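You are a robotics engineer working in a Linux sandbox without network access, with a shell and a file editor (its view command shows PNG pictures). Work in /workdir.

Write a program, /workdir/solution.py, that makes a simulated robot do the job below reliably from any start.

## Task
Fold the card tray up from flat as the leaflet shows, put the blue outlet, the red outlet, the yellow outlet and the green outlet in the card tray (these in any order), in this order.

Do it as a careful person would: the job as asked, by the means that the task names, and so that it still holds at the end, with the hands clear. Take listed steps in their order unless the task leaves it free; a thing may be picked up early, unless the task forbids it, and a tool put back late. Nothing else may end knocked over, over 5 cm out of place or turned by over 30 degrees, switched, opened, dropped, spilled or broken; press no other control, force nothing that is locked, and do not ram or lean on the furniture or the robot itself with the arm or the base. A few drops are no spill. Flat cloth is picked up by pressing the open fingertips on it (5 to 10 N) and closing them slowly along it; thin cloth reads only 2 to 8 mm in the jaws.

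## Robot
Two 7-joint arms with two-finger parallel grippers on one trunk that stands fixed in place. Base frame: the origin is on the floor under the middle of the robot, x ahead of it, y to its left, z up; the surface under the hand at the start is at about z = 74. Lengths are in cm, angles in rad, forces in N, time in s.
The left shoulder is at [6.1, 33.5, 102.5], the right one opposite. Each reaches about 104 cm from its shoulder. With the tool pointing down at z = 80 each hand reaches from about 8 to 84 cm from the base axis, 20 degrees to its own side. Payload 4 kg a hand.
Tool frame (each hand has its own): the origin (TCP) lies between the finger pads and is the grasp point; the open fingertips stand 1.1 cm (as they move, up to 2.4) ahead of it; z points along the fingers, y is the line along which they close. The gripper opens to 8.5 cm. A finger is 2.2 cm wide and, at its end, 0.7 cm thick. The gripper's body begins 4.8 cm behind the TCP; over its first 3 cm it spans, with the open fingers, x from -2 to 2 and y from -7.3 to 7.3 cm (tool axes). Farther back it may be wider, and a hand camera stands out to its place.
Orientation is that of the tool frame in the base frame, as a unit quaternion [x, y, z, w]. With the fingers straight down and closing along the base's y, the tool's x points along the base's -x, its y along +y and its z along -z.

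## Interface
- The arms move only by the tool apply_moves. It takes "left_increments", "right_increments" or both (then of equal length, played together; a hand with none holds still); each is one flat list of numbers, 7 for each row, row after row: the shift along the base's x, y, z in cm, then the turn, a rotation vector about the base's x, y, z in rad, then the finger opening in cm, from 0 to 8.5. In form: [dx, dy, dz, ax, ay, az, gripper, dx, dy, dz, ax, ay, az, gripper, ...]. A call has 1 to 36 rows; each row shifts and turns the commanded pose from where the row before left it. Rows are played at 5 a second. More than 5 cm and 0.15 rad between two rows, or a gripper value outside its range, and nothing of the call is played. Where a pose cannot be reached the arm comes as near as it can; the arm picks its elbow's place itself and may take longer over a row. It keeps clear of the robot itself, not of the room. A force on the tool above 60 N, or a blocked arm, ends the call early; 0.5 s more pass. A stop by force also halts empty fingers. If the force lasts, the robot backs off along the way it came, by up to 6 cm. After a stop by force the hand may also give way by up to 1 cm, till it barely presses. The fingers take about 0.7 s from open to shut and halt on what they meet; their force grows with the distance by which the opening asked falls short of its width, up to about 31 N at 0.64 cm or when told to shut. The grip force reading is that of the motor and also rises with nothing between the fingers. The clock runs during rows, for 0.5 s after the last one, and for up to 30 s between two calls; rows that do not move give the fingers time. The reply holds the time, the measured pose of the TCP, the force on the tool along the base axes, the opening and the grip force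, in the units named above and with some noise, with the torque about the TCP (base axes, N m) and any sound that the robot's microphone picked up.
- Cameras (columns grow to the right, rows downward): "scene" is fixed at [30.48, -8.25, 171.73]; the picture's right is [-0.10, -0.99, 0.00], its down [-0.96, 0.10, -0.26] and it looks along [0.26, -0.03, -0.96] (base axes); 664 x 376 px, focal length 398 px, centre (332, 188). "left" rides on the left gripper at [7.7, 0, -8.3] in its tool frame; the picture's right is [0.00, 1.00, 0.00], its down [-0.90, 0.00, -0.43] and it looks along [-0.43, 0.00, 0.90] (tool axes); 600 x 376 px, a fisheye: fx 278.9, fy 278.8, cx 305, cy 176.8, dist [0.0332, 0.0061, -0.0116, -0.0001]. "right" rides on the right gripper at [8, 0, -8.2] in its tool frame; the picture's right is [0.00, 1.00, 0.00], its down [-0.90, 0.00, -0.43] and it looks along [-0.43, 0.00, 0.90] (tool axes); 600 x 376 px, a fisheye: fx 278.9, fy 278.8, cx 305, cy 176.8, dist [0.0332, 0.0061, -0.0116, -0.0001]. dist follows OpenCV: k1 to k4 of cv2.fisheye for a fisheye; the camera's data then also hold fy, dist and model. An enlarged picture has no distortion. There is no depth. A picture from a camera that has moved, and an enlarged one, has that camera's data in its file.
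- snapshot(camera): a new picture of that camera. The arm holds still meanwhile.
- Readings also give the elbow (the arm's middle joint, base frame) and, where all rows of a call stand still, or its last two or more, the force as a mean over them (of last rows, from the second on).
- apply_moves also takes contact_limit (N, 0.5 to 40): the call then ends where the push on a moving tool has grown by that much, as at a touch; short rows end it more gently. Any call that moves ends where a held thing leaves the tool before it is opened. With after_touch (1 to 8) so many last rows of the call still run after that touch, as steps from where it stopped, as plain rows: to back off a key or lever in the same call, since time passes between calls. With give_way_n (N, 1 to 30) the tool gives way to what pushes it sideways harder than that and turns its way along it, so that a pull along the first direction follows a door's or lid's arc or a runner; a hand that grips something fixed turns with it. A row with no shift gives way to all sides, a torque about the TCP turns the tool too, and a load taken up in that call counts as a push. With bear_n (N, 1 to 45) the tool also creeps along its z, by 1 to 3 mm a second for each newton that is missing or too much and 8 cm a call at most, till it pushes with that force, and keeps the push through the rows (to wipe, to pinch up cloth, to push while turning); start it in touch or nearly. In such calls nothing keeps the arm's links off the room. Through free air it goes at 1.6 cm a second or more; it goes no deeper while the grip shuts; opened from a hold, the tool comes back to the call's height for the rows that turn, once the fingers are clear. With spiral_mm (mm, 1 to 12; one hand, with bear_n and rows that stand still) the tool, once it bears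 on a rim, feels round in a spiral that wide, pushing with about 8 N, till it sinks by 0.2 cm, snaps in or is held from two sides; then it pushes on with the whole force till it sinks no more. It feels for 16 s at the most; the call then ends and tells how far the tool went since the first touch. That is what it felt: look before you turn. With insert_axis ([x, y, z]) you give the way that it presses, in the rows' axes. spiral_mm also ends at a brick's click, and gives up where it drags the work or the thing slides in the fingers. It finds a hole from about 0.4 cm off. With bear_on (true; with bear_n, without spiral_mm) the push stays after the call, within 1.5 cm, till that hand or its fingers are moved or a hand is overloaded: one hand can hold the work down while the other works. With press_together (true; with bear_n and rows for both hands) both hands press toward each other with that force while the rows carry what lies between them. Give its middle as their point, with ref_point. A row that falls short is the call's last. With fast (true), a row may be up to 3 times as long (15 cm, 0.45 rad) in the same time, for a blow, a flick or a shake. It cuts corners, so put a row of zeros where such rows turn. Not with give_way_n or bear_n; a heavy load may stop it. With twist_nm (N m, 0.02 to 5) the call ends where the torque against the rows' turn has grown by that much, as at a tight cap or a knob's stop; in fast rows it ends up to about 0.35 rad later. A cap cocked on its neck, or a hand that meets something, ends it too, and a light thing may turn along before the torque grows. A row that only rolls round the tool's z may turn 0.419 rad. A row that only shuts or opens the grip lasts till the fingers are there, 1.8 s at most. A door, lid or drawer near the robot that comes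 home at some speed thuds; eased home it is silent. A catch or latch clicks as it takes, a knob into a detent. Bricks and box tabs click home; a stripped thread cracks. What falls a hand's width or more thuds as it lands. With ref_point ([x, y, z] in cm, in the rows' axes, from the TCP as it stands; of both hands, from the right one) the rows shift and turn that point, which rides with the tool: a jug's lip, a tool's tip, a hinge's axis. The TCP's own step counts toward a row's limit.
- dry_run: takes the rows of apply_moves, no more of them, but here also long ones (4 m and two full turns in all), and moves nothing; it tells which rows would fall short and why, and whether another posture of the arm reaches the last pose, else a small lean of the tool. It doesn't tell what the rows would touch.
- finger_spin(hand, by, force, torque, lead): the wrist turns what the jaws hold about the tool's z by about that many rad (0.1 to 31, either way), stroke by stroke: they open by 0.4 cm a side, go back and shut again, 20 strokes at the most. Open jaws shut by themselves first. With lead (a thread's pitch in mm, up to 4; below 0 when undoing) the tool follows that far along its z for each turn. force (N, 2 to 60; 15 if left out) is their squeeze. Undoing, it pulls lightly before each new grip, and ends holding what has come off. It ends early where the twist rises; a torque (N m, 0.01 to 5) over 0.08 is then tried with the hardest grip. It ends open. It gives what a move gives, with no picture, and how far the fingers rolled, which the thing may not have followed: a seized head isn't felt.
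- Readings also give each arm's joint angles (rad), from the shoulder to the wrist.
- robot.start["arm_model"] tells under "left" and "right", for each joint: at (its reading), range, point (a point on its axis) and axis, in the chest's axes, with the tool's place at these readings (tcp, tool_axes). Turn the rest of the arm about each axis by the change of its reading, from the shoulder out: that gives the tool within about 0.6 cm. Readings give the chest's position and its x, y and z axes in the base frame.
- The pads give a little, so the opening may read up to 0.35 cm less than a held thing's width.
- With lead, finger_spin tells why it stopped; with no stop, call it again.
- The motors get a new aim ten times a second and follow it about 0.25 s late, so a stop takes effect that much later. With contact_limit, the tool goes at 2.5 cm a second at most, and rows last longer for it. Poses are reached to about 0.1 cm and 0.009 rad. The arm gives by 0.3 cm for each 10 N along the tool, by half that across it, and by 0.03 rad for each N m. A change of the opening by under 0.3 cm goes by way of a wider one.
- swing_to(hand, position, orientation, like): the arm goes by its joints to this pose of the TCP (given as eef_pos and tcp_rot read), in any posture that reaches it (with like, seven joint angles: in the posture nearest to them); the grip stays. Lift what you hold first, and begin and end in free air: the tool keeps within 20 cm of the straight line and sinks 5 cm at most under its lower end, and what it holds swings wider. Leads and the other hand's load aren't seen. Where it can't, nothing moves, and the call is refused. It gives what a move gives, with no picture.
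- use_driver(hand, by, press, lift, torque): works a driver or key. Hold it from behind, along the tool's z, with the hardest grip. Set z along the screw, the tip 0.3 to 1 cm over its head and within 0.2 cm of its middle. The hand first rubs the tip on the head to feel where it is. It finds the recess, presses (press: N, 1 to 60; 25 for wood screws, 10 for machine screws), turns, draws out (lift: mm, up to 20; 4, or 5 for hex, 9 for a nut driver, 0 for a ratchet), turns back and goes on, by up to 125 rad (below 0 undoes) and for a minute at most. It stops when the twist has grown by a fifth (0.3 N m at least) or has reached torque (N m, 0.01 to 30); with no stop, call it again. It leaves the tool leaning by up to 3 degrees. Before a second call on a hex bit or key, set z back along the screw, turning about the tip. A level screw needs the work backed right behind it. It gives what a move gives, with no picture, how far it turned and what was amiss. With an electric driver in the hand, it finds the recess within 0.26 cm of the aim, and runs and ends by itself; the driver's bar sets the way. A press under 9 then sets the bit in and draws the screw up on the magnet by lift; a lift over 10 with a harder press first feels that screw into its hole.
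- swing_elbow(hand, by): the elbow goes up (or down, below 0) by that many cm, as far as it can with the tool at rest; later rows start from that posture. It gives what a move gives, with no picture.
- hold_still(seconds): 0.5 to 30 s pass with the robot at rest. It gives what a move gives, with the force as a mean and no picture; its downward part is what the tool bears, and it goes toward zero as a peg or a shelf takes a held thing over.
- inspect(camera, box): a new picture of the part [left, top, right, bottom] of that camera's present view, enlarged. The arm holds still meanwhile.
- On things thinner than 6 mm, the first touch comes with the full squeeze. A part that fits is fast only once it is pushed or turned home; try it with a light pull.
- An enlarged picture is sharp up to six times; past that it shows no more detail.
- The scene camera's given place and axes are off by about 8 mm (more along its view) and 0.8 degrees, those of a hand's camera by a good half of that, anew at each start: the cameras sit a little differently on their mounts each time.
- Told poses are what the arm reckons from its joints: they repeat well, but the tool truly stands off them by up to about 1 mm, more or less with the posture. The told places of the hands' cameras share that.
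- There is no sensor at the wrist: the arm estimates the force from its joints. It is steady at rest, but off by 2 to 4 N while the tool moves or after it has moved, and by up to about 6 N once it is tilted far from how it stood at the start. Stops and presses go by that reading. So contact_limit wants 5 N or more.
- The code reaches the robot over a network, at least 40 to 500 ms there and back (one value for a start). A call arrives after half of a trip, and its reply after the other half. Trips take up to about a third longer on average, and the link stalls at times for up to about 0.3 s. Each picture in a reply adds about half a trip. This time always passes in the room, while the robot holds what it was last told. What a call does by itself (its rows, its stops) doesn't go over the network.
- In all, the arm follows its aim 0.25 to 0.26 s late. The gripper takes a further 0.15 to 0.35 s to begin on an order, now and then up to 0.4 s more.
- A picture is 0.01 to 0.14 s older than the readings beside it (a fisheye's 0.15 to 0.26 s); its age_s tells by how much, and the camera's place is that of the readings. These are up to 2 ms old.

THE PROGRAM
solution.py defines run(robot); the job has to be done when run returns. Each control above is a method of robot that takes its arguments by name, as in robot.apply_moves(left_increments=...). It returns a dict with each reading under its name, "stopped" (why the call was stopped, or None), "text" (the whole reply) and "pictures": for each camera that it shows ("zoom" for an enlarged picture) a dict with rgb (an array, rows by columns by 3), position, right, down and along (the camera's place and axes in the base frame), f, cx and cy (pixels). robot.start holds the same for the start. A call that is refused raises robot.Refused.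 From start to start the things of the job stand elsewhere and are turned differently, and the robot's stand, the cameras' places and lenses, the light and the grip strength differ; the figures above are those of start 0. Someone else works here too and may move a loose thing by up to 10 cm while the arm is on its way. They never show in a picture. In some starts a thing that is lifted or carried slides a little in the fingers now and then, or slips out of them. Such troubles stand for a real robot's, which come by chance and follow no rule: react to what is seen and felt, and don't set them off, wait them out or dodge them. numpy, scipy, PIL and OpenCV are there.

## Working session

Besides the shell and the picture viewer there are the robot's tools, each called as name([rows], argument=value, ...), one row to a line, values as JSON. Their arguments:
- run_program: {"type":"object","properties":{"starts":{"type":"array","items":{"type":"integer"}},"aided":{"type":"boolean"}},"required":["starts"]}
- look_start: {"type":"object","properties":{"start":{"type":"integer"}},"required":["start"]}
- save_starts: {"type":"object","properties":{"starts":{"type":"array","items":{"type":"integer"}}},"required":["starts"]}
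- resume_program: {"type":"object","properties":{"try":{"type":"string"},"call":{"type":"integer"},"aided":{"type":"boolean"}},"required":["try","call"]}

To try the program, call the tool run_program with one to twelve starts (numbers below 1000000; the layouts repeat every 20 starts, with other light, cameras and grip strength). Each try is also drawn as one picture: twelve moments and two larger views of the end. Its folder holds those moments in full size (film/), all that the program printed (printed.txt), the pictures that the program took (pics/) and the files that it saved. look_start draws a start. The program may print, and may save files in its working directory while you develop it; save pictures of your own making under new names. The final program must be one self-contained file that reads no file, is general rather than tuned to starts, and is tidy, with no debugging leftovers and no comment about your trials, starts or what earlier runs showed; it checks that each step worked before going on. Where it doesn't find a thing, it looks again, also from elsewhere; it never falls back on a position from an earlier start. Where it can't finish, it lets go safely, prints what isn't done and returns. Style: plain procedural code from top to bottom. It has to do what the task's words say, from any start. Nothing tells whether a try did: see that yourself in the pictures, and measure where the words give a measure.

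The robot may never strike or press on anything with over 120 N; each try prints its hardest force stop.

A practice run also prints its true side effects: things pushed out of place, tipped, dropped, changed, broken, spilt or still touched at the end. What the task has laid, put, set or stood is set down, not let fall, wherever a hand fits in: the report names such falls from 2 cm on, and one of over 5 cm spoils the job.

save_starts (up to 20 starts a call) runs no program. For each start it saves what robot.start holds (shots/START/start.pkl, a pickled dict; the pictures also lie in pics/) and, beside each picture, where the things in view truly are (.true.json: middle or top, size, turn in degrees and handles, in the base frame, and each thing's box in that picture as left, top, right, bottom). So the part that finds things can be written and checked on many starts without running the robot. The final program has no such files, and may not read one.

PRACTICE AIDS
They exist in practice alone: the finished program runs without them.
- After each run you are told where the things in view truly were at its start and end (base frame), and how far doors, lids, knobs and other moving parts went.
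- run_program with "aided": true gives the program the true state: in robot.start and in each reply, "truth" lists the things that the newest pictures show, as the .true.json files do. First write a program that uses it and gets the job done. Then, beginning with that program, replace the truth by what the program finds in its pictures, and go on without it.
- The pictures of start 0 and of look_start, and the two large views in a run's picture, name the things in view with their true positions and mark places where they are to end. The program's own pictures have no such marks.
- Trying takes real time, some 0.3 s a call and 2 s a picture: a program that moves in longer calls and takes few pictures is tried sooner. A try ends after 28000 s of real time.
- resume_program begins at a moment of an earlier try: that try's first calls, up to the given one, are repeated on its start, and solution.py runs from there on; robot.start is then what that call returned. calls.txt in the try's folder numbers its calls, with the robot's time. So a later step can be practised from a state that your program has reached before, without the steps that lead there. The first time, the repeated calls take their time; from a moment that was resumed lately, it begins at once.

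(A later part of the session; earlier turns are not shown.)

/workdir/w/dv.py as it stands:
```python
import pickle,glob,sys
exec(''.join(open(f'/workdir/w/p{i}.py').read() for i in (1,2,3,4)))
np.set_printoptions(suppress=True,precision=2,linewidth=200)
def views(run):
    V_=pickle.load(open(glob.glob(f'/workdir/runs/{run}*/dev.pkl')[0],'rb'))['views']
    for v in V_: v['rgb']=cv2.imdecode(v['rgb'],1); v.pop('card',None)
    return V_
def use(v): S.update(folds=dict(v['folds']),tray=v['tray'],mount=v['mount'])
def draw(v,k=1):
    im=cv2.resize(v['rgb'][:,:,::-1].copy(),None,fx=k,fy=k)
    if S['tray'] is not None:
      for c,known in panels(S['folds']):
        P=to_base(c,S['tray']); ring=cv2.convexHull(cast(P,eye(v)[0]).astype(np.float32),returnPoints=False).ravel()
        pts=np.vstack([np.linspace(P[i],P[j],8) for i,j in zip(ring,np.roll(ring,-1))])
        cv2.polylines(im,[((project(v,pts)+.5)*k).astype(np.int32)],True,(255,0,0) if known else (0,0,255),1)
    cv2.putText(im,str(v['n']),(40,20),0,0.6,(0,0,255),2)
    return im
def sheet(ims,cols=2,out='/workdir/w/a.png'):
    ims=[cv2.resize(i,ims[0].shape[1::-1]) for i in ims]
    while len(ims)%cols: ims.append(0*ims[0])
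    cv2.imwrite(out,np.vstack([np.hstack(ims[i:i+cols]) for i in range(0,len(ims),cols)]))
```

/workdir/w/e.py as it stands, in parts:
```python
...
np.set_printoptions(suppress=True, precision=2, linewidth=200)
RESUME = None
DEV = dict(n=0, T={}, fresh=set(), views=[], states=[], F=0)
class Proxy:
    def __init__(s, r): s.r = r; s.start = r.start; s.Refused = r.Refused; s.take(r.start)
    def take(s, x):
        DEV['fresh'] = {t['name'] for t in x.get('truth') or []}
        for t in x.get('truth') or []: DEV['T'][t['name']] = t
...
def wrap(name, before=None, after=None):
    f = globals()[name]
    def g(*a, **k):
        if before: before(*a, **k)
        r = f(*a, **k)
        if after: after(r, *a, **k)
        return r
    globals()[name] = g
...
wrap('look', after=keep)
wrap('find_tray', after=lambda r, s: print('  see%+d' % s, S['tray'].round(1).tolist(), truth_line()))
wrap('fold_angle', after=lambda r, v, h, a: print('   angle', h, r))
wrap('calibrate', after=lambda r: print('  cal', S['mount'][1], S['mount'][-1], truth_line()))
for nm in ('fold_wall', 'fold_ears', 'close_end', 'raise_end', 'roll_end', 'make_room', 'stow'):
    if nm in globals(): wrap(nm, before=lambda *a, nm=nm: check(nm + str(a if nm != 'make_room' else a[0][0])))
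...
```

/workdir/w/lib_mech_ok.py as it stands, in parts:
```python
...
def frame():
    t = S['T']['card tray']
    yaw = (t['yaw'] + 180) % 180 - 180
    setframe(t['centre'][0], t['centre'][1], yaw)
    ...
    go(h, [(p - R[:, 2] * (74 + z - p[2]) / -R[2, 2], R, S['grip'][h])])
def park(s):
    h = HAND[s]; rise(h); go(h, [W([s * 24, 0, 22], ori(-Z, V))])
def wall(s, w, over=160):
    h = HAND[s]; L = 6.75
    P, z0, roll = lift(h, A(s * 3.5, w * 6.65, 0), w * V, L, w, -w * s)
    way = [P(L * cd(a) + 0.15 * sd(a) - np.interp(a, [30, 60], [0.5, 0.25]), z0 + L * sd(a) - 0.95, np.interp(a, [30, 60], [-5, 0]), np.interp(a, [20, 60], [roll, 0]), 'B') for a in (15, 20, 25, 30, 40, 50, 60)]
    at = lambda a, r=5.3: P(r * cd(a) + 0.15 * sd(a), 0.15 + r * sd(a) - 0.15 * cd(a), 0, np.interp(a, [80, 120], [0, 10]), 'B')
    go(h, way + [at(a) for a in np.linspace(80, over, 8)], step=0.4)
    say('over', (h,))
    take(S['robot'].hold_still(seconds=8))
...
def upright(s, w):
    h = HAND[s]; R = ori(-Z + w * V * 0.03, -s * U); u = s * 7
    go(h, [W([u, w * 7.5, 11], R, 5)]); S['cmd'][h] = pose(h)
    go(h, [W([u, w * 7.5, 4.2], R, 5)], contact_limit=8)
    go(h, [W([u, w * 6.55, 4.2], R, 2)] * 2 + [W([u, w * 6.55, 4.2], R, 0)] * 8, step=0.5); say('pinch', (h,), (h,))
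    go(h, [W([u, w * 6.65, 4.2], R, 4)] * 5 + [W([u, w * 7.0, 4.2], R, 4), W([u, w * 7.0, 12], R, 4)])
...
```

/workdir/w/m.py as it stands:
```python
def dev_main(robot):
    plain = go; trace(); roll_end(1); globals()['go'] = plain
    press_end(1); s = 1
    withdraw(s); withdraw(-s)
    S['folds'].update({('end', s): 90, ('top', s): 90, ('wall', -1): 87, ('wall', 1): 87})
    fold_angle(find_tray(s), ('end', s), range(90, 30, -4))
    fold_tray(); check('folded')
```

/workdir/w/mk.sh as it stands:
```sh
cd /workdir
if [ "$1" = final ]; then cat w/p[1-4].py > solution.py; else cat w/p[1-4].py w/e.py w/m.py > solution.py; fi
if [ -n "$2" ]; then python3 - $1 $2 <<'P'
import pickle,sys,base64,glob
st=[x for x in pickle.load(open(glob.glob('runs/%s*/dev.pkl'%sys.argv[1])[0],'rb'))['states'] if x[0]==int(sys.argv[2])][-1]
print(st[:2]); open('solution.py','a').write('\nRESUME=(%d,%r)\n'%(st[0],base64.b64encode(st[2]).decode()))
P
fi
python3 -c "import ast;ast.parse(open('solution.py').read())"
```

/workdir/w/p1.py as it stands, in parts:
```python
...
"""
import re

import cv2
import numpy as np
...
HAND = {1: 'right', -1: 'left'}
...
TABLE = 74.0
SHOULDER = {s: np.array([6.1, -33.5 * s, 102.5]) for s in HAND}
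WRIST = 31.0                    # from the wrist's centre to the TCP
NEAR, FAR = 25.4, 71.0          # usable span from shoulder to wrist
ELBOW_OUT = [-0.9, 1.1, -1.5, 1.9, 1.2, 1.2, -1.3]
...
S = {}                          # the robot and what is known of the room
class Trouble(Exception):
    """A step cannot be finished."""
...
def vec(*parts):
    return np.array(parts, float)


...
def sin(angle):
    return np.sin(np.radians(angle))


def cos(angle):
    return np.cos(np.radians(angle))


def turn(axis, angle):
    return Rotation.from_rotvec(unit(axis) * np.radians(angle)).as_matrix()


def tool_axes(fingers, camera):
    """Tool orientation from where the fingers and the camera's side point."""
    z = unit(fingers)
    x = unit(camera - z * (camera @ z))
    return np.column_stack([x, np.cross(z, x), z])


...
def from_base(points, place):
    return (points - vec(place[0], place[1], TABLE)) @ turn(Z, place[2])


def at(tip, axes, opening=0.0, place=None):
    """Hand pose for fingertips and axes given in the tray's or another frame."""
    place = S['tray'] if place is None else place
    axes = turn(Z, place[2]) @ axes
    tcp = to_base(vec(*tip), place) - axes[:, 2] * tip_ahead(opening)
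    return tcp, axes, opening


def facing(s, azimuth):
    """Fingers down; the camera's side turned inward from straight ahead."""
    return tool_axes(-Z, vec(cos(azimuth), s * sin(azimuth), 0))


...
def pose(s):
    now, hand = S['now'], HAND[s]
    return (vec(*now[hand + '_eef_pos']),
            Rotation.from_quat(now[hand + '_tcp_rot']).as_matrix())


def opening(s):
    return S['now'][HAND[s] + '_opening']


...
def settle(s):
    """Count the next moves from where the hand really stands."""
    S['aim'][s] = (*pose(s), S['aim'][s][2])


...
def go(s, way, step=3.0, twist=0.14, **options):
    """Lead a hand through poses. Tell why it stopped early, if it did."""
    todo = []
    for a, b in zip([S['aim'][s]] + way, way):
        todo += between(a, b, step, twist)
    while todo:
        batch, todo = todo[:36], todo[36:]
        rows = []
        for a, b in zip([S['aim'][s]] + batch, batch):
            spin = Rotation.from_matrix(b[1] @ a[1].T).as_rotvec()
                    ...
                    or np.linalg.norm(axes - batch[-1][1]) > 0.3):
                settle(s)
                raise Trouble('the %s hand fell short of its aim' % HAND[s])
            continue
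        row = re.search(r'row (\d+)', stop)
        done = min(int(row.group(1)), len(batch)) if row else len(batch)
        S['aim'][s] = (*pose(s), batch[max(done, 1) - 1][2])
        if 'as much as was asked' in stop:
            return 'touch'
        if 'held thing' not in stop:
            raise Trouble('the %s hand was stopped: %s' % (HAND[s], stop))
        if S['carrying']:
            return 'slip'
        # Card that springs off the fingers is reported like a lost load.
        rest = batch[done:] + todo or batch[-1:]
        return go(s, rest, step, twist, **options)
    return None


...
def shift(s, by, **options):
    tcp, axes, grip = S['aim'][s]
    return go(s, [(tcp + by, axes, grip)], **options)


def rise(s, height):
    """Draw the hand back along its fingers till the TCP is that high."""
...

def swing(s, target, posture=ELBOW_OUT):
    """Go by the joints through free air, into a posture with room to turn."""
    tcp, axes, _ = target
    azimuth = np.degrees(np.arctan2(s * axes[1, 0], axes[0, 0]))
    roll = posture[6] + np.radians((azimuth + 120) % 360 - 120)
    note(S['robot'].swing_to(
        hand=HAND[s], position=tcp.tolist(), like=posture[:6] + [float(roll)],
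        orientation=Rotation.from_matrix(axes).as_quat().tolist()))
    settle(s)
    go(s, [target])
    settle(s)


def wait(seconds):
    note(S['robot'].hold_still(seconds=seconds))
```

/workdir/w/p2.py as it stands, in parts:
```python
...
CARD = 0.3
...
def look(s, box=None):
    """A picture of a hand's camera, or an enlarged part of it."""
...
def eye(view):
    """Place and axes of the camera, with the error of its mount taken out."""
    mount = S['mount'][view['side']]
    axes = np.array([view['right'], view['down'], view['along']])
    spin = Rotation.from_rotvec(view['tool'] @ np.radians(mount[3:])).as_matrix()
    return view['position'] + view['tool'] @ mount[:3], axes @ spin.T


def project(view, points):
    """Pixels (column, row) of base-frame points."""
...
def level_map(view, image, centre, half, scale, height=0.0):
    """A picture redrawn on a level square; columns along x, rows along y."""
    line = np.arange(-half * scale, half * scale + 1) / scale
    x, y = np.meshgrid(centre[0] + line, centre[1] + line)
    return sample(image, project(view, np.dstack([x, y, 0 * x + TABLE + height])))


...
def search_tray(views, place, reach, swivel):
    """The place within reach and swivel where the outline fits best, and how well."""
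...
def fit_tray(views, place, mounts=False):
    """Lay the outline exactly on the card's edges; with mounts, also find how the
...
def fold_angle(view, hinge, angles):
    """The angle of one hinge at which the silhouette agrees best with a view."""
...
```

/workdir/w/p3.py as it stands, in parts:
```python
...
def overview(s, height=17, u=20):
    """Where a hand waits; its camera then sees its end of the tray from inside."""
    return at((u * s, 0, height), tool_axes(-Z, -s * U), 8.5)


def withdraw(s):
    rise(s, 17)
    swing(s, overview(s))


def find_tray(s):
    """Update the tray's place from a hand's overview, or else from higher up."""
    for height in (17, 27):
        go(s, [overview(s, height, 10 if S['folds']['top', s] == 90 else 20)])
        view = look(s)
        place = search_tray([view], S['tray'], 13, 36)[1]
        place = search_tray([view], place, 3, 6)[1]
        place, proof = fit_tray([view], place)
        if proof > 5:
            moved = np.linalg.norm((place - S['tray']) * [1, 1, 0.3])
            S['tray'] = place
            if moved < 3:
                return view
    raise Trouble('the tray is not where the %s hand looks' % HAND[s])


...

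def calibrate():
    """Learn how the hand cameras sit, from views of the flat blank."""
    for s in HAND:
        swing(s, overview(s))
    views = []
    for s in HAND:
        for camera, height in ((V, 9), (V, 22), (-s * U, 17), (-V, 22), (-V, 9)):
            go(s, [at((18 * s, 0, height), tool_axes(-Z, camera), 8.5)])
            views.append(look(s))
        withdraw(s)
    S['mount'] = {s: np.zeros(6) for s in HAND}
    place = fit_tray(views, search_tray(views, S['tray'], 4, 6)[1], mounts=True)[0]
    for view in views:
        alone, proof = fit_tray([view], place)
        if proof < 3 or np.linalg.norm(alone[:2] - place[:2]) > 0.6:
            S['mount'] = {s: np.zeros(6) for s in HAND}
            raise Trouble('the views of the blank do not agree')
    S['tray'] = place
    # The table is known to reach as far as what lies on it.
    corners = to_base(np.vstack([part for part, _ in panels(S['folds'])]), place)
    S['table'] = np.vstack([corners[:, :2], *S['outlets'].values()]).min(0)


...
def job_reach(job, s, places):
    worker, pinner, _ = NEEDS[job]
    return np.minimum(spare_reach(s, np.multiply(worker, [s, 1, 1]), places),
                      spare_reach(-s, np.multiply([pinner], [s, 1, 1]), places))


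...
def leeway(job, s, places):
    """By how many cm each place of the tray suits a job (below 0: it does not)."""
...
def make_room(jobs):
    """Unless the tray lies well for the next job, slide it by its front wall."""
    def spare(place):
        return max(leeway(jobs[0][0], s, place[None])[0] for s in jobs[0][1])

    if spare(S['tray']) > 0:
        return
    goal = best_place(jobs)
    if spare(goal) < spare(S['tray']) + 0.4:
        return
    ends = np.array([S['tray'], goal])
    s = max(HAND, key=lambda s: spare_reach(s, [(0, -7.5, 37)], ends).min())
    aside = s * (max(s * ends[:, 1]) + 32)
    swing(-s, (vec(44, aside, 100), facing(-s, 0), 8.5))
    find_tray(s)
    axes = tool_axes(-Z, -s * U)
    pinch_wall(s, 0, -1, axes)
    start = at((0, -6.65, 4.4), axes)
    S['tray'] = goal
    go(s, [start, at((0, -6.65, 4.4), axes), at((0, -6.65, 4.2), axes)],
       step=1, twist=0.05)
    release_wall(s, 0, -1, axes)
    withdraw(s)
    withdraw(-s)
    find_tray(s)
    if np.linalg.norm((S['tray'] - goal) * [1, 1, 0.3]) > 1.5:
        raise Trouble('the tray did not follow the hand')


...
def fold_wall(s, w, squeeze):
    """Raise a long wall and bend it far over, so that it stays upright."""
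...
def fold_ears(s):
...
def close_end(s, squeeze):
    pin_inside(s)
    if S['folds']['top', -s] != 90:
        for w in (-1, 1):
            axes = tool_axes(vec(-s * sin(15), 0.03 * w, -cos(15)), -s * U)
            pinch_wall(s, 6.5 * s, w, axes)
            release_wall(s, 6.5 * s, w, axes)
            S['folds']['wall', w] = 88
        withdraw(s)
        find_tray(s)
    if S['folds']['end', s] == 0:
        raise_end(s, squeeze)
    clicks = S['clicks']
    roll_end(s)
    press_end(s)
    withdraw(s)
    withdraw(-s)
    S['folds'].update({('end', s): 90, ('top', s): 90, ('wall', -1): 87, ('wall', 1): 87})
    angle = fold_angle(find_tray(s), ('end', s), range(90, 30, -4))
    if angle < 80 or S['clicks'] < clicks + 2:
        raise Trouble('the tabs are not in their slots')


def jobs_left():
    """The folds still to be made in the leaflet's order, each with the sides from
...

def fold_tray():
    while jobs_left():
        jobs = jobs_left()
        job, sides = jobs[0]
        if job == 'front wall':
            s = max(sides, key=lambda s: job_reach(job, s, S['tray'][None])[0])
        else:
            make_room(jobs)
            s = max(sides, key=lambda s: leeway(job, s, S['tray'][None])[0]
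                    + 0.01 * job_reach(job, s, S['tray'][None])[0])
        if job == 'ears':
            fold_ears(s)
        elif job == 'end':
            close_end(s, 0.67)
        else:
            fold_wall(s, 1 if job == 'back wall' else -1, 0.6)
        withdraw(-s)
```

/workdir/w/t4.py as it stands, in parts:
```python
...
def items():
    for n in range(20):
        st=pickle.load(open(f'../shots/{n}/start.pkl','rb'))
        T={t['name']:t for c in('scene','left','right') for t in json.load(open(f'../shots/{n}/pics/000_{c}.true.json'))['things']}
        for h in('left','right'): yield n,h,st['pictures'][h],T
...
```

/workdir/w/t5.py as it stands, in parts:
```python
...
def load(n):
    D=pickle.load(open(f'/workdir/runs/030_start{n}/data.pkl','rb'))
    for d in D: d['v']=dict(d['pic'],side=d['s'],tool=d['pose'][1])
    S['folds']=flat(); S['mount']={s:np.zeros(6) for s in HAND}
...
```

```bash
cd /workdir; cat > w/p4.py <<'P'
# ------------------------------------------------------ finding the outlets

# Hue and least saturation of each lid.
COLOURS = {'blue': (233, 0.35), 'red': (3, 0.5), 'yellow': (45, 0.6), 'green': (135, 0.3)}
LID, PLATE, BODY = 5.8, 4.45, 5.0       # heights of lid and cover plate; width
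SCREW = 1.9                             # from the plate's middle, along each side


def painted(rgb, colour):
    hue, saturation, value = cv2.split(cv2.cvtColor(rgb / 255, cv2.COLOR_RGB2HSV))
    middle, least = COLOURS[colour]
    near = abs((hue - middle + 180) % 360 - 180) < (30 if colour == 'green' else 16)
    return (near & (saturation > least) & (value > 0.06)).astype(np.float32)


def grid(half, scale):
    """The points of a level map as x + iy from its middle."""
    line = np.arange(-half * scale, half * scale + 1) / scale
    return line + 1j * line[:, None]


def best_lid(rgb, colour, scale):
    """The point of a level map that looks most like a lid with its white label."""
    def mean(image, zone):
        return cv2.filter2D(image, -1, zone / zone.sum(), borderType=cv2.BORDER_CONSTANT)

    radius = abs(grid(2, scale))
    ring, label = (radius > 1.05) & (radius < 1.75), radius < 0.6
    pale = rgb.min(2) + 5
    score = (mean(painted(rgb, colour), ring) ** 2
             * (1 - mean(pale, ring) / mean(pale, label)).clip(0))
    _, top, _, spot = cv2.minMaxLoc(score)
    return top, (vec(*spot) - (len(rgb) - 1) / 2) / scale


def note_outlets(view):
    """Record the places of the outlets that stand in a view; name these."""
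    middle = vec(60, 5)
    rgb = level_map(view, view['rgb'].astype(np.float32), middle, 55, 4, LID)
    found = {colour: best_lid(rgb, colour, 4) for colour in COLOURS}
    found = {colour: middle + spot for colour, (score, spot) in found.items()
             if score > 0.3}
    S['outlets'].update(found)
    return found


def measure_outlet(view, colour):
    """Middle of an outlet in an enlarged view, and the yaw of the axis on which its
    cable gland lies: square to the screws, and across the label's lettering."""
    image, guess = view['rgb'].astype(np.float32), S['outlets'][colour]
    score, spot = best_lid(level_map(view, image, guess, 5, 10, LID), colour, 10)
    if score < 0.3:
        return None
    points = grid(1, 40)
    pale = level_map(view, image, guess + spot, 1, 40, LID).min(2)
    white = pale > (np.percentile(pale, 10) + np.percentile(pale, 90)) / 2
    disc = cv2.convexHull(cv2.findNonZero((white & (abs(points) < 1)).astype(np.uint8)))
    centre = vec(*cv2.minEnclosingCircle(disc)[0]) / 40 - 1
    letters = points[~white & (abs(points - centre @ [1, 1j]) < 0.6)]
    if not len(letters):
        return None
    lettering = np.angle(((letters - letters.mean()) ** 2).sum(), deg=True) / 2
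    middle = guess + spot + centre
    plate = painted(level_map(view, image, middle, 4, 15, PLATE), colour)

    def fit(yaw):
        points = grid(4, 15) * np.exp(-1j * np.radians(yaw))
        x, y = abs(points.real), abs(points.imag)
        screws = np.hypot(x - SCREW, y - SCREW) < 0.3
        return ((plate - 0.5) * ((np.maximum(x, y) < BODY / 2) - 4 * screws)).sum()

    return np.r_[middle, max(lettering + np.arange(-40, 41), key=fit) + 90]


def begin(robot):
    S.update(robot=robot, now=robot.start, clicks=0, carrying=False, tray=None,
             outlets={}, mount={s: np.zeros(6) for s in HAND})
    S['aim'] = {s: (*pose(s), 8.5) for s in HAND}
    S['folds'] = {(part, s): 0 for part in ('wall', 'end', 'top') for s in HAND}
    S['folds'].update({('ear', s, w): 0 for s in HAND for w in HAND})
P
sed -i 's/HUES/COLOURS/g' w/p3.py w/e.py
cat > w/t9.py <<'P'
exec(open('/workdir/w/dv.py').read())
import json,time
S['mount']={s:np.zeros(6) for s in HAND}
def body(t):
    a=np.radians(t['yaw']); return vec(*t['centre'][:2])-0.6*vec(np.sin(a),-np.cos(a))*SIGN
SIGN=0
def coarse(v,T,tag):
    rgb = level_map(v, v['rgb'].astype(np.float32), vec(60,5), 55, 4, LID)
    for c in COLOURS:
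        sc,sp=best_lid(rgb,c,4); t=T.get(c+' outlet')
        if not t: continue
        e=np.linalg.norm(sp+[60,5]-body(t))
        if e<2.5: good.append((sc,e,tag,c))
        else: bad.append((sc,e,tag,c,sp+[60,5]))
good=[];bad=[]
for n in range(20):
    st=pickle.load(open(f'/workdir/shots/{n}/start.pkl','rb'))
    T={t['name']:t for c in('scene','left','right') for t in json.load(open(f'/workdir/shots/{n}/pics/000_{c}.true.json'))['things']}
    for s in HAND: coarse(dict(st['pictures'][HAND[s]],side=s,tool=np.eye(3)),T,(n,s))
for n in (20,24,27,39):
    D=pickle.load(open(f'/workdir/runs/030_start{n}/data.pkl','rb')); T={}
    for d in D: T.update(d['truth'])
    for d in D:
        s=d['s'] if d['s'] in HAND else {'right':1,'left':-1}[d['s']]
        coarse(dict(d['pic'],side=s,tool=d['pose'][1]),T,(n,d['label']))
        if d['label']=='survey': print(n,[(g[3][0],round(g[0],2)) for g in good if g[2]==(n,'survey')]) if s==-1 else 0
        if d['label'] in COLOURS:
            c=d['label']; t=T[c+' outlet']; S['outlets']={c:vec(*t['centre'][:2])+[.7,-.5]}
            t0=time.time(); m=measure_outlet(dict(d['zoom'],side=s,tool=d['pose'][1]),c)
            if m is None: print(n,c,None); continue
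            a=np.radians(t['yaw']); e=m[:2]-t['centre'][:2]
            print(n,c,s,'err base',e,'along yaw, across',vec(e@[np.cos(a),np.sin(a)],e@[-np.sin(a),np.cos(a)]),'yaw err %.1f'%((m[2]-t['yaw']+180)%180-90), 'yaw',t['yaw'],'%.2fs'%(time.time()-t0))
print(len(good),np.percentile([g[0] for g in good],[0,5,10,25,50,90]),np.percentile([g[1] for g in good],[50,90,100]))
print(sorted(bad,key=lambda b:-b[0])[:6])
P
python3 w/t9.py
```

```text
20 [('b', 0.76), ('r', 0.74), ('y', 0.74), ('g', 0.74), ('b', 0.71), ('r', 0.44), ('y', 0.31), ('g', 0.29)]
20 blue -1 err base [0.04 0.43] along yaw, across [-0.27  0.33] yaw err -0.8 yaw -44.0 0.02s
20 red 1 err base [0.78 0.17] along yaw, across [-0.21  0.77] yaw err -1.5 yaw -93.0 0.03s
20 yellow 1 err base [ 0.05 -0.32] along yaw, across [-0.12  0.31] yaw err -1.6 yaw 168.0 0.02s
20 green 1 err base [0.7  0.08] along yaw, across [-0.32  0.63] yaw err 1.0 yaw -110.0 0.02s
24 [('b', 0.66), ('r', 0.73), ('y', 0.76), ('g', 0.68), ('b', 0.74), ('r', 0.72), ('y', 0.6), ('g', 0.37)]
24 blue -1 err base [-0.93 -0.4 ] along yaw, across [0.5  0.88] yaw err 0.1 yaw 143.0 0.02s
24 red -1 err base [-1.18  0.12] along yaw, across [0.14 1.18] yaw err -0.2 yaw 91.0 0.02s
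24 yellow 1 err base [-0.49 -0.06] along yaw, across [0.41 0.28] yaw err -0.4 yaw 153.0 0.02s
24 green 1 err base [-0.59  0.06] along yaw, across [0.48 0.34] yaw err -0.1 yaw 139.0 0.02s
27 [('b', 0.33), ('r', 0.54), ('y', 0.66), ('g', 0.69), ('r', 0.64), ('y', 0.39), ('g', 0.28)]
27 blue -1 err base [-0.99 -0.4 ] along yaw, across [-0.45  0.97] yaw err 0.5 yaw 87.0 0.02s
27 red None
27 yellow None
27 green 1 err base [-0.45  0.01] along yaw, across [-0.03  0.45] yaw err 1.2 yaw 85.0 0.02s
39 [('b', 0.56), ('r', 0.27), ('y', 0.67), ('g', 0.67), ('b', 0.72), ('r', 0.72), ('y', 0.73), ('g', 0.6)]
39 blue -1 err base [-0.27 -0.05] along yaw, across [-0.23  0.15] yaw err 0.6 yaw 44.0 0.02s
39 red -1 err base [ 0.77 -0.44] along yaw, across [0.52 0.72] yaw err -0.6 yaw -84.0 0.02s
39 yellow 1 err base [-0.32  0.11] along yaw, across [0.15 0.3 ] yaw err -0.1 yaw 97.0 0.02s
39 green 1 err base [0.24 0.66] along yaw, across [0.29 0.65] yaw err 0.6 yaw 4.0 0.02s
291 [0.04 0.22 0.3  0.54 0.69 0.75] [0.81 1.35 2.48]
[(0.23020198941230774, np.float64(3.7980258029665865), (27, 'c2'), 'green', array([ 67.75, -12.75])), (0.13965067267417908, np.float64(3.6715119501371616), (20, 'c2'), 'blue', array([67.5,  8.5])), (0.123141810297966, np.float64(3.0372685096974825), (7, -1), 'yellow', array([74.75, -8.25])), (0.06830151379108429, np.float64(2.923183196448688), (27, 'blue'), 'yellow', array([74.75, -8.75])), (0.04539903253316879, np.float64(4.802343178074634), (39, 'c1'), 'yellow', array([60.5 , -2.25])), (0.04124080389738083, np.float64(5.120790954530364), (0, 1), 'yellow', array([ 69.  , -23.75]))]
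```

```bash
cd /workdir; python3 - <<'P'
s=open('w/p1.py').read()
s=s.replace('''        if S['carrying']:
            return 'slip'
''','''        if S['load']:
            raise Trouble('the outlet slipped out of the fingers')
''')
s=s.replace('''    """Lead a hand through poses. Tell why it stopped early, if it did."""''','''    """Lead a hand through poses. Tell whether a touch ended the way."""''')
s=s.replace("return 'touch'","return True").replace('''        return go(s, rest, step, twist, **options)
    return None''','''        return go(s, rest, step, twist, **options)
    return False''')
s=s.replace('''def swing(s, target, posture=ELBOW_OUT):
    """Go by the joints through free air, into a posture with room to turn."""
    tcp, axes, _ = target
    azimuth = np.degrees(np.arctan2(s * axes[1, 0], axes[0, 0]))
    roll = posture[6] + np.radians((azimuth + 120) % 360 - 120)
''','''def swing(s, target, posture=ELBOW_OUT):
    """Go by the joints through free air, into a posture with room to turn."""
    tcp, axes, _ = target
    roll = posture[6] + np.radians(azimuth(s, axes))
''')
s=s.replace('''def facing(s, azimuth):
    """Fingers down; the camera's side turned inward from straight ahead."""
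    return tool_axes(-Z, vec(cos(azimuth), s * sin(azimuth), 0))
''','''def azimuth(s, axes):
    """How far a hand's camera side is turned inward from straight ahead."""
    return (np.degrees(np.arctan2(s * axes[1, 0], axes[0, 0])) + 120) % 360 - 120
''')
s=s.replace('''def wait(seconds):''','''def park(s):
    """Take a hand out of the other one's way."""
    spot = vec(38, -52 * s, TABLE + 30)
    if np.linalg.norm(pose(s)[0] - spot) > 1:
        rise(s, 17)
        swing(s, (spot, tool_axes(-Z, -U), 8.5))


def wait(seconds):''')
open('w/p1.py','w').write(s)

s=open('w/p3.py').read()
a=s.index('def find_tray'); b=s.index('def calibrate')
s=s[:a]+'''def locate_tray(s, viewpoint):
    """Update the tray's place from a viewpoint over it, or else from higher up."""
    for lift in (0, 10, 10):
        go(s, [viewpoint(lift)])
        view = look(s)
        note_outlets(view)
        place = search_tray([view], S['tray'], 13, 36)[1]
        place = search_tray([view], place, 3, 6)[1]
        place, proof = fit_tray([view], place)
        if proof > 5:
            moved = np.linalg.norm((place - S['tray']) * [1, 1, 0.3])
            S['tray'] = place
            if moved < 3:
                return view
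    raise Trouble('the tray is not where the %s hand looks' % HAND[s])


def find_tray(s):
    u = 10 if S['folds']['top', s] == 90 else 20
    return locate_tray(s, lambda lift: overview(s, 17 + lift, u))


def survey():
    """Look over the table from high up for the tray and the outlets."""
    area = (vec(48, 0, -90), 40, 90) if S['tray'] is None else (S['tray'], 15, 45)
    found, S['outlets'] = False, {}
    for x, y in ((50, 20), (38, 14), (60, 28)):
        for s in HAND:
            swing(s, (vec(x, -s * y, TABLE + 34), tool_axes(-Z, -U), 8.5))
        views = [look(s) for s in HAND]
        for view in views:
            note_outlets(view)
        score, place = search_tray(views, *area)
        if score > 0.15 and not found:
            found, S['tray'] = True, search_tray(views, place, 4, 6)[1]
        if found and len(S['outlets']) == len(COLOURS):
            break
    if not found:
        raise Trouble('the tray is nowhere to be seen')


'''+s[b:]
s=s.replace('''    aside = s * (max(s * ends[:, 1]) + 32)
    swing(-s, (vec(44, aside, 100), facing(-s, 0), 8.5))
''','''    park(-s)
''')
a=s.index('def fold_tray')
s=s[:a]+'''def fold_next(attempt):
    """Make the next fold; each new attempt lifts the card's edge a little otherwise."""
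    jobs = jobs_left()
    job, sides = jobs[0]
    squeeze = (0.6, 0.75, 0.45)[attempt % 3]
    if job == 'front wall':
        s = max(sides, key=lambda s: job_reach(job, s, S['tray'][None])[0])
    else:
        make_room(jobs)
        s = max(sides, key=lambda s: leeway(job, s, S['tray'][None])[0]
                + 0.01 * job_reach(job, s, S['tray'][None])[0])
    if job == 'ears':
        fold_ears(s)
    elif job == 'end':
        close_end(s, squeeze + 0.07)
    else:
        fold_wall(s, 1 if job == 'back wall' else -1, squeeze)
    withdraw(-s)


'''
s=s.replace('''    S['folds'].update({('end', s): 90, ('top', s): 90, ('wall', -1): 87, ('wall', 1): 87})
    angle = fold_angle(find_tray(s), ('end', s), range(90, 30, -4))
    if angle < 80 or S['clicks'] < clicks + 2:
        raise Trouble('the tabs are not in their slots')
''','''    S['folds'].update({('end', s): 90, ('top', s): 90, ('wall', -1): 86, ('wall', 1): 86})
    angle = fold_angle(find_tray(s), ('end', s), range(90, 30, -4))
    if angle < 80 or S['clicks'] < clicks + 2:
        S['folds']['end', s], S['folds']['top', s] = angle, 55
        raise Trouble('the tabs are not in their slots')
''')
open('w/p3.py','w').write(s)

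s=open('w/p4.py').read()
a=s.index('def begin')
s=s[:a]+'''def examine(s, colour):
    """Place (x, y, yaw) of an outlet near the hand, from a close look."""
    view = look(s)
    if colour in note_outlets(view):
        lid = vec(*S['outlets'][colour], TABLE + LID)
        pixel = project(view, lid)
        half = 5.5 * view['f'] / np.linalg.norm(lid - view['position'])
        box = np.clip([pixel - half, pixel + half], 0, view['rgb'].shape[1::-1])
        place = measure_outlet(look(s, box.astype(int).ravel().tolist()), colour)
        if place is not None:
            S['outlets'][colour] = place[:2]
            return place
    raise Trouble('the %s outlet is not where the hand looks' % colour)


# ------------------------------------------------------ stowing the outlets

# They fit in two by two with their glands lengthwise, and there is room for the
# fingers only at their ends: so each is held by its upper part, above the gland.
SLOTS = [(4.3, 3.1), (-4.3, 3.1), (4.3, -3.1), (-4.3, -3.1)]
WIDE = 6.6                              # opening that clears an outlet
CARRY = 9.0                             # height that clears the tray's walls


def holding(place, axes, height, grip, spot=(0, 0)):
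    """Hand pose for an outlet that stands, or hangs that high, at a spot of a frame."""
    tip = vec(*spot, 4.6 + height) + 1.2 * axes[:, 2]
    return (*at(tip, axes, BODY, place)[:2], grip)


def choose_grip(place):
    """The hand, and its axes in the outlet's frame, that reach it most upright."""
    options = []
    for s, camera, lean, roll in product(HAND, (V, -V), range(-28, 29, 4), (0, -8, 8)):
        axes = turn(V, roll) @ turn(U, lean) @ tool_axes(-Z, camera)
        tcp, tool, _ = holding(place, axes, CARRY, WIDE)
        span = np.linalg.norm(tcp - WRIST * tool[:, 2] - SHOULDER[s])
        if 55 <= azimuth(s, tool) < 235:
            cost = abs(lean) + 3 * abs(roll) + 0.1 * span + 30 * max(span - FAR - 1, 0)
            options.append((cost, s, axes))
    return min(options, key=lambda option: option[0])[1:]


def approach(colour):
    """Bring an open hand over an outlet, turned to suit it, till it is seen to stay."""
    spot = S['outlets'][colour]
    away = spot - SHOULDER[1 if spot[1] < 0 else -1][:2]
    place = np.r_[spot, np.degrees(np.arctan2(away[0], -away[1]))]
    hand = None
    for _ in range(6):
        s, axes = choose_grip(place)
        if s != hand:
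            park(-s)
            rise(s, 17)
            swing(s, holding(place, axes, CARRY + 2, WIDE))
        else:
            go(s, [holding(place, axes, 5.5, WIDE)])
            settle(s)
        seen = examine(s, colour)
        change = np.r_[seen[:2] - place[:2], ((seen[2] - place[2] + 90) % 180 - 90) / 10]
        place = np.r_[seen[:2], place[2] + 10 * change[2]]
        if s == hand and np.linalg.norm(change) < 0.8:
            return s, place, axes
        hand = s
    raise Trouble('the %s outlet does not stay in its place' % colour)


def lower(s, target):
    """Go down till a touch that lasts. Tell how far above the target that was."""
    for _ in range(4):
        height = pose(s)[0][2]
        if not go(s, [target], step=0.3, contact_limit=6) or pose(s)[0][2] > height - 0.4:
            break
        if pose(s)[0][2] < target[0][2] + 1.2:
            break
    return pose(s)[0][2] - target[0][2]


def set_grip(s, grip):
    go(s, [(*S['aim'][s][:2], grip)] * 8)


def let_go(s):
    """Open the fingers round an outlet that stands, and draw them up past it."""
    S['load'] = None
    settle(s)
    set_grip(s, WIDE - 0.2)
    shift(s, 6 * Z, step=1)
    rise(s, 17)


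def stow(colour):
    s, place, axes = approach(colour)
    go(s, [holding(place, axes, 3.2, WIDE)])
    if lower(s, holding(place, axes, 0, WIDE)) > 0.6:
        raise Trouble('the fingers do not pass down beside the %s outlet' % colour)
    set_grip(s, 0)
    if abs(opening(s) - BODY) > 0.6:
        raise Trouble('the %s outlet is not squarely between the fingers' % colour)
    S['load'] = (s, holding(place, axes, 0, 0))
    shift(s, CARRY * Z, step=1.5)

    # The pads have set the outlet square to them; take the nearer way round.
    axes = tool_axes(axes[:, 2] * [0, 1, 1], axes[:, 0] * [0, 1, 1])
    axes = max((axes, turn(Z, 180) @ axes), key=lambda axes: np.sum(
        turn(Z, S['tray'][2]) @ axes * pose(s)[1]))
    locate_tray(s, lambda lift: holding(S['tray'], axes, CARRY + lift, 0))
    others = [spot for other, spot in stowed().items() if other != colour]
    slot = max(SLOTS, key=lambda slot: min(
        [4.5] + [abs(spot - slot).max() for spot in others]))
    go(s, [holding(S['tray'], axes, CARRY, 0, slot)], step=2)
    if abs(opening(s) - BODY) > 1.2:
        raise Trouble('the %s outlet is no longer in the fingers' % colour)
    if lower(s, holding(S['tray'], axes, CARD - 0.8, 0, slot)) > 2.8:
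        raise Trouble('the %s outlet does not reach the floor of the tray' % colour)
    let_go(s)
    check_tray(s)
    if colour not in stowed():
        raise Trouble('the %s outlet is not to be seen in the tray' % colour)


def stowed():
    """The outlets that stand in the tray, with their spots in its frame."""
    spots = {colour: from_base(vec(*spot, TABLE), S['tray'])[:2]
             for colour, spot in S['outlets'].items()}
    return {colour: spot for colour, spot in spots.items()
            if np.all(abs(spot) < (8.5, 5))}


def check_tray(s):
    """See anew what the tray holds."""
    for colour in stowed():
        del S['outlets'][colour]
    camera = V * np.sign(from_base(pose(s)[1][:, 0], S['tray'])[1]
                         - from_base(0 * Z, S['tray'])[1])
    locate_tray(s, lambda lift: at(vec(0, 0, 20 + lift) - 2 * camera,
                                   tool_axes(-Z, camera), 8.5))


def stow_next(attempt):
    """Stow one more outlet, the farthest first."""
    left = [colour for colour in COLOURS if colour not in stowed()]
    seen = [colour for colour in left if colour in S['outlets']]
    if not seen:
        raise Trouble('the %s outlet is nowhere to be seen' % left[0])
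    seen.sort(key=lambda colour: -S['outlets'][colour][0])
    stow(seen[attempt % len(seen)])


# ------------------------------------------------------------ the whole job

def clear_hands():
    """Put back what is held, let go of the card and lift both hands."""
    if S['load']:
        s, (tcp, axes, _) = S['load']
        S['load'] = None
        settle(s)
        if opening(s) > BODY / 2:
            shift(s, max(tcp[2] + CARRY - pose(s)[0][2], 0) * Z)
            go(s, [(tcp + CARRY * Z, axes, 0)], step=2)
            lower(s, (tcp - 0.8 * Z, axes, 0))
            let_go(s)
    for s in HAND:
        settle(s)
        if pose(s)[0][2] < TABLE + 16:
            set_grip(s, min(max(opening(s) + 1.5, 3), 8.5))
            rise(s, 17)


def work_left():
    """The next step, and what is still to be done in words."""
    outlets = ['put in the %s outlet' % colour for colour in COLOURS
               if S['tray'] is None or colour not in stowed()]
    words = ['fold the ' + job for job, _ in jobs_left()] + outlets
    if S['table'] is None:
        return calibrate, words
    return fold_next if jobs_left() else stow_next, words


def begin(robot):
    S.update(robot=robot, now=robot.start, clicks=0, load=None, tray=None, table=None,
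             outlets={}, mount={s: np.zeros(6) for s in HAND})
    S['aim'] = {s: (*pose(s), 8.5) for s in HAND}
    S['folds'] = {(part, s): 0 for part in ('wall', 'end', 'top') for s in HAND}
    S['folds'].update({('ear', s, w): 0 for s in HAND for w in HAND})


def work(lost):
    """Go through the steps. After a trouble, start afresh from a survey."""
    attempt = troubles = 0
    while work_left()[1] and attempt < 5 and troubles < 14:
        try:
            if lost:
                clear_hands()
                survey()
                if jobs_left():
                    for s in HAND:
                        withdraw(s)
                lost = False
                continue
            work_left()[0](attempt)
            attempt = 0
        except (Trouble, S['robot'].Refused) as trouble:
            print('Trying again, since', trouble)
            lost, attempt, troubles = True, attempt + 1, troubles + 1


def run(robot):
    begin(robot)
    work(True)
    try:
        clear_hands()
        for s in HAND:
            park(s)
    except (Trouble, robot.Refused) as trouble:
        print('The hands could not be parked, since', trouble)
    print('Not done: ' + '; '.join(work_left()[1]) if work_left()[1] else 'All done.')
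'''
open('w/p4.py','w').write(s)
s=open('w/p1.py').read().replace('import re\n','import re\nfrom itertools import product\n'); open('w/p1.py','w').write(s)
s=open('w/p3.py').read().replace('def calibrate():','def calibrate(attempt):').replace('''    for s in HAND:
        swing(s, overview(s))
    views = []''','''    views = []'''); open('w/p3.py','w').write(s)

s=open('w/e.py').read()
s=s.replace("wrap('find_tray', after=lambda r, s:","wrap('locate_tray', after=lambda r, s, v:").replace("wrap('calibrate', after=lambda r:","wrap('calibrate', after=lambda r, a:")
s=s.replace("for nm in ('fold_wall', 'fold_ears', 'close_end', 'raise_end', 'roll_end', 'make_room', 'stow'):","for nm in ('fold_wall', 'fold_ears', 'close_end', 'raise_end', 'roll_end', 'stow'):")
s+='''
def true_body(c):
    t = DEV['T'].get(c + ' outlet')
    return None if not t else np.r_[vec(*t['centre'][:2]) + 0.6 * vec(-sin(t['yaw']), cos(t['yaw'])), t['yaw'] + 90, t['centre'][2], t.get('tilt', 0)]
def exam(r, s, c):
    t = true_body(c)
    print('  exam', c, s, r.round(1).tolist(), '' if t is None else 'err %s %.1f' % ((r[:2] - t[:2]).round(2).tolist(), (r[2] - t[2] + 90) % 180 - 90), 'q7 %.1f' % S['now'][HAND[s] + '_joint angles'][6])
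wrap('examine', after=exam)
wrap('lower', after=lambda r, s, t: print('   [%d] lower %.2f g%.2f' % (DEV['n'], r, opening(s)), S['now'][HAND[s] + '_ft_force']))
wrap('check_tray', after=lambda r, s: print('   in tray', {c[0]: p.round(1).tolist() for c, p in stowed().items()}))
'''
open('w/e.py','w').write(s)
open('w/m.py','w').write('''def dev_main(robot):
    S.setdefault('load', None)
    work(not RESUME)
    print(work_left()[1])
''')
P
sh w/mk.sh 036 369
```

```text
(369, 'folded')
```

resume_program(try="036_start39", call=369, aided=true)

```text
start 39: the program ran to its end; ended at 999 s after 108 calls; force stops 0; side effects: none; picture: runs/037_start39/film.png
truly, at the start (base frame, cm): card tray middle [36.8, 7.4, 74.1], turned -66.0 degrees; blue outlet middle [62.3, 17.2, 76.9], turned 44.0 degrees; card tray inside top [37.2, 7.5, 74.3], turned -66.0 degrees; red outlet middle [64.7, 31.6, 76.9], turned -84.0 degrees; yellow outlet middle [65.3, -2.1, 76.9], turned 97.0 degrees; green outlet middle [68.2, -11.2, 76.9], turned 4.0 degrees; card tray right wall top middle [44.1, -9.1, 74.1], turned to 0.0 degrees (shut 90.0, open 0.0); card tray right outer wall middle [42.6, -5.7, 74.1], turned to 0.0 degrees (shut 90.0, open 0.0); card tray right inner wall middle [45.5, -12.5, 74.1], turned to 0.0 degrees (shut 90.0, open 0.0); card tray right back ear middle [51.3, -1.0, 74.1], turned to 0.0 degrees (shut 90.0, open 0.0); card tray right front ear middle [33.2, -9.0, 74.1], turned to 0.0 degrees (shut 90.0, open 0.0); card tray left back ear middle [40.5, 23.7, 74.1], turned to 0.0 degrees (shut 90.0, open 0.0); card tray back wall middle [46.1, 11.4, 74.1], turned to 0.0 degrees (shut 90.0, open 0.0); card tray front wall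 middle [27.6, 3.4, 74.1], turned to 0.0 degrees (shut 90.0, open 0.0); card tray left outer wall middle [31.1, 20.4, 74.1], turned to 0.0 degrees (shut 90.0, open 0.0); card tray left wall top middle [29.6, 23.9, 74.1], turned to 0.0 degrees (shut 90.0, open 0.0)
truly, at the end (base frame, cm): card tray middle [46.5, 14.3, 74.1], turned -90.0 degrees; blue outlet middle [43.3, 17.8, 77.2], turned 0.0 degrees; card tray inside top [46.9, 14.3, 74.3], turned -90.0 degrees; red outlet middle [43.5, 9.2, 77.2], turned 0.0 degrees; yellow outlet middle [49.4, 19.0, 77.2], turned -180.0 degrees; green outlet middle [49.4, 9.2, 77.2], turned -1.0 degrees; card tray right wall top middle [46.5, 3.7, 81.0], turned to 81.1 degrees (shut 90.0, open 0.0); card tray left wall top middle [46.5, 24.8, 81.0], turned to 81.2 degrees (shut 90.0, open 0.0); card tray back wall middle [53.3, 14.3, 77.6], turned to 86.3 degrees (shut 90.0, open 0.0); card tray front wall middle [39.6, 14.3, 77.6], turned to 86.0 degrees (shut 90.0, open 0.0); card tray right inner wall middle [46.5, 4.1, 77.7], turned to 98.2 degrees (shut 90.0, open 0.0); card tray left inner wall middle [46.5, 24.4, 77.7], turned to 98.1 degrees (shut 90.0, open 0.0); card tray left back ear middle [50.3, 24.8, 77.6], turned to 89.6 degrees (shut 90.0, open 0.0); card tray right outer wall middle [46.5, 3.4, 77.6], turned to 89.6 degrees (shut 90.0, open 0.0); card tray left outer wall middle [46.5, 25.1, 77.6], turned to 89.6 degrees (shut 90.0, open 0.0); card tray right front ear middle [42.6, 3.7, 77.6], turned to 89.6 degrees (shut 90.0, open 0.0)
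truly, parts that move: card tray right wall top turns from 90 (shut) to 0 (open) degrees: 0 at the start, 0 to 99.2 on the way, 81.1 at the end; card tray right outer wall turns from 90 (shut) to 0 (open) degrees: 0 at the start, 0 to 90.4 on the way, 89.6 at the end; card tray right inner wall turns from 90 (shut) to 0 (open) degrees: 0 at the start, 0 to 108.9 on the way, 98.2 at the end; card tray right back ear turns from 90 (shut) to 0 (open) degrees: 0 at the start, 0 to 90 on the way, 89.6 at the end; card tray right front ear turns from 90 (shut) to 0 (open) degrees: 0 at the start, 0 to 90 on the way, 89.6 at the end; card tray left back ear turns from 90 (shut) to 0 (open) degrees: 0 at the start, 0 to 90 on the way, 89.6 at the end; card tray back wall turns from 90 (shut) to 0 (open) degrees: 0 at the start, 0 to 87.2 on the way, 86.3 at the end; card tray front wall turns from 90 (shut) to 0 (open) degrees: 0 at the start, 0 to 86.1 on the way, 86 at the end
== [369] t=813 stow('green',)
  exam green 1 [68.3, -10.6, 94.4] err [0.12, 0.03] 0.4 q7 2.8
  exam green 1 [68.3, -10.6, 95.6] err [0.17, 0.03] 1.6 q7 2.5
   [384] lower 0.00 g6.60 [-0.5, -1.6, 0.9]
  see+1 [46.5, 14.1, -89.9] err[-0.03, -0.16, 0.05] BW=86 FW=86 LIW=98 LOW=90 LWT=81 RBE=90 RFE=90 RIW=98 ROW=90 RWT=81
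   [391] lower 0.84 g5.04 [-0.1, -1.5, 1.0]
  see+1 [46.5, 14.3, -90.0] err[0.01, -0.0, 0.04] BW=86 FW=86 LBE=90 LIW=98 LOW=90 LWT=81 RBE=90 RIW=98 ROW=90 RWT=81
   in tray {'g': [4.5, 3.2]}
== [397] t=864 stow('yellow',)
  exam yellow 1 [64.8, -2.1, 7.3] err [0.08, 0.05] 0.3 q7 2.8
  exam yellow 1 [64.8, -2.3, 7.2] err [0.13, -0.08] 0.2 q7 0.9
   [410] lower 0.01 g6.64 [-0.4, -0.3, 1.4]
  see+1 [46.5, 14.1, -90.0] err[-0.04, -0.18, 0.05] BW=86 FW=86 LBE=90 LFE=90 LIW=98 LOW=90 LWT=81 RIW=98 ROW=90 RWT=81
   [417] lower 0.85 g5.01 [-0.1, -0.4, 1.0]
  see+1 [46.5, 14.3, -90.0] err[0.03, 0.0, -0.03] BW=86 FW=86 LBE=90 LIW=98 LOW=90 LWT=81 RBE=90 RIW=98 ROW=90 RWT=81
   in tray {'y': [-4.2, 3.2], 'g': [4.6, 3.2]}
== [423] t=905 stow('red',)
  exam red -1 [65.4, 31.5, 5.9] err [0.14, -0.12] -0.1 q7 2.6
  exam red -1 [65.4, 31.6, 5.6] err [0.08, -0.1] -0.4 q7 0.9
   [438] lower -0.03 g6.60 [1.6, 0.6, 0.5]
  see-1 [46.6, 14.1, -90.0] err[0.12, -0.22, 0.03] BW=86 FW=86 LBE=90 LFE=90 LIW=98 LOW=90 LWT=81 RIW=98 ROW=90 RWT=81
   [445] lower 0.85 g5.01 [1.2, 0.6, 0.7]
  see-1 [46.6, 14.2, -89.7] err[0.06, -0.09, 0.35] BW=86 FW=86 LFE=90 LIW=98 LOW=90 LWT=81 RFE=90 RIW=98 ROW=90 RWT=81
   in tray {'r': [4.7, -3.1], 'y': [-4.3, 3.0], 'g': [4.7, 2.9]}
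== [451] t=952 stow('blue',)
  exam blue -1 [61.9, 17.5, 134.0] err [0.06, -0.1] -0.0 q7 2.5
  exam blue -1 [61.9, 17.6, 134.3] err [0.05, -0.06] 0.3 q7 1.5
   [464] lower -0.02 g6.64 [1.8, 0.9, 0.1]
  see-1 [46.4, 14.1, -89.9] err[-0.06, -0.21, 0.06] BW=86 FW=86 LIW=98 LOW=90 LWT=81 RBE=90 RFE=90 RIW=98 ROW=90 RWT=81
   [471] lower 0.84 g5.01 [0.8, 1.4, 1.0]
  see-1 [46.5, 14.1, -90.0] err[-0.05, -0.2, 0.03] BW=86 FW=86 LIW=98 LOW=90 LWT=81 RBE=90 RFE=90 RIW=98 ROW=90 RWT=81
   in tray {'b': [-4.2, -3.0], 'r': [4.6, -2.7], 'y': [-4.2, 3.3], 'g': [4.6, 3.3]}
[]
```

```bash
cd /workdir
python3 - <<'P'
s=open('/workdir/w/e.py').read()
s=s.replace("RESUME = None\n","""RESUME = None
import builtins
def print(*a):
    with open('log.txt', 'a') as f: builtins.print(*a, file=f)
    if str(a[0]).startswith(('Trying', 'Not', 'All', 'The', "['")): builtins.print('[%d]' % DEV['n'], *a)
""")
open('/workdir/w/e.py','w').write(s)
open('/workdir/w/m.py','w').write('''def dev_main(robot):
    work(not RESUME)
    clear_hands()
    for s in HAND: park(s)
    print('Not done:', work_left()[1])
''')
P
sh w/mk.sh
```

```text
(no output)
```

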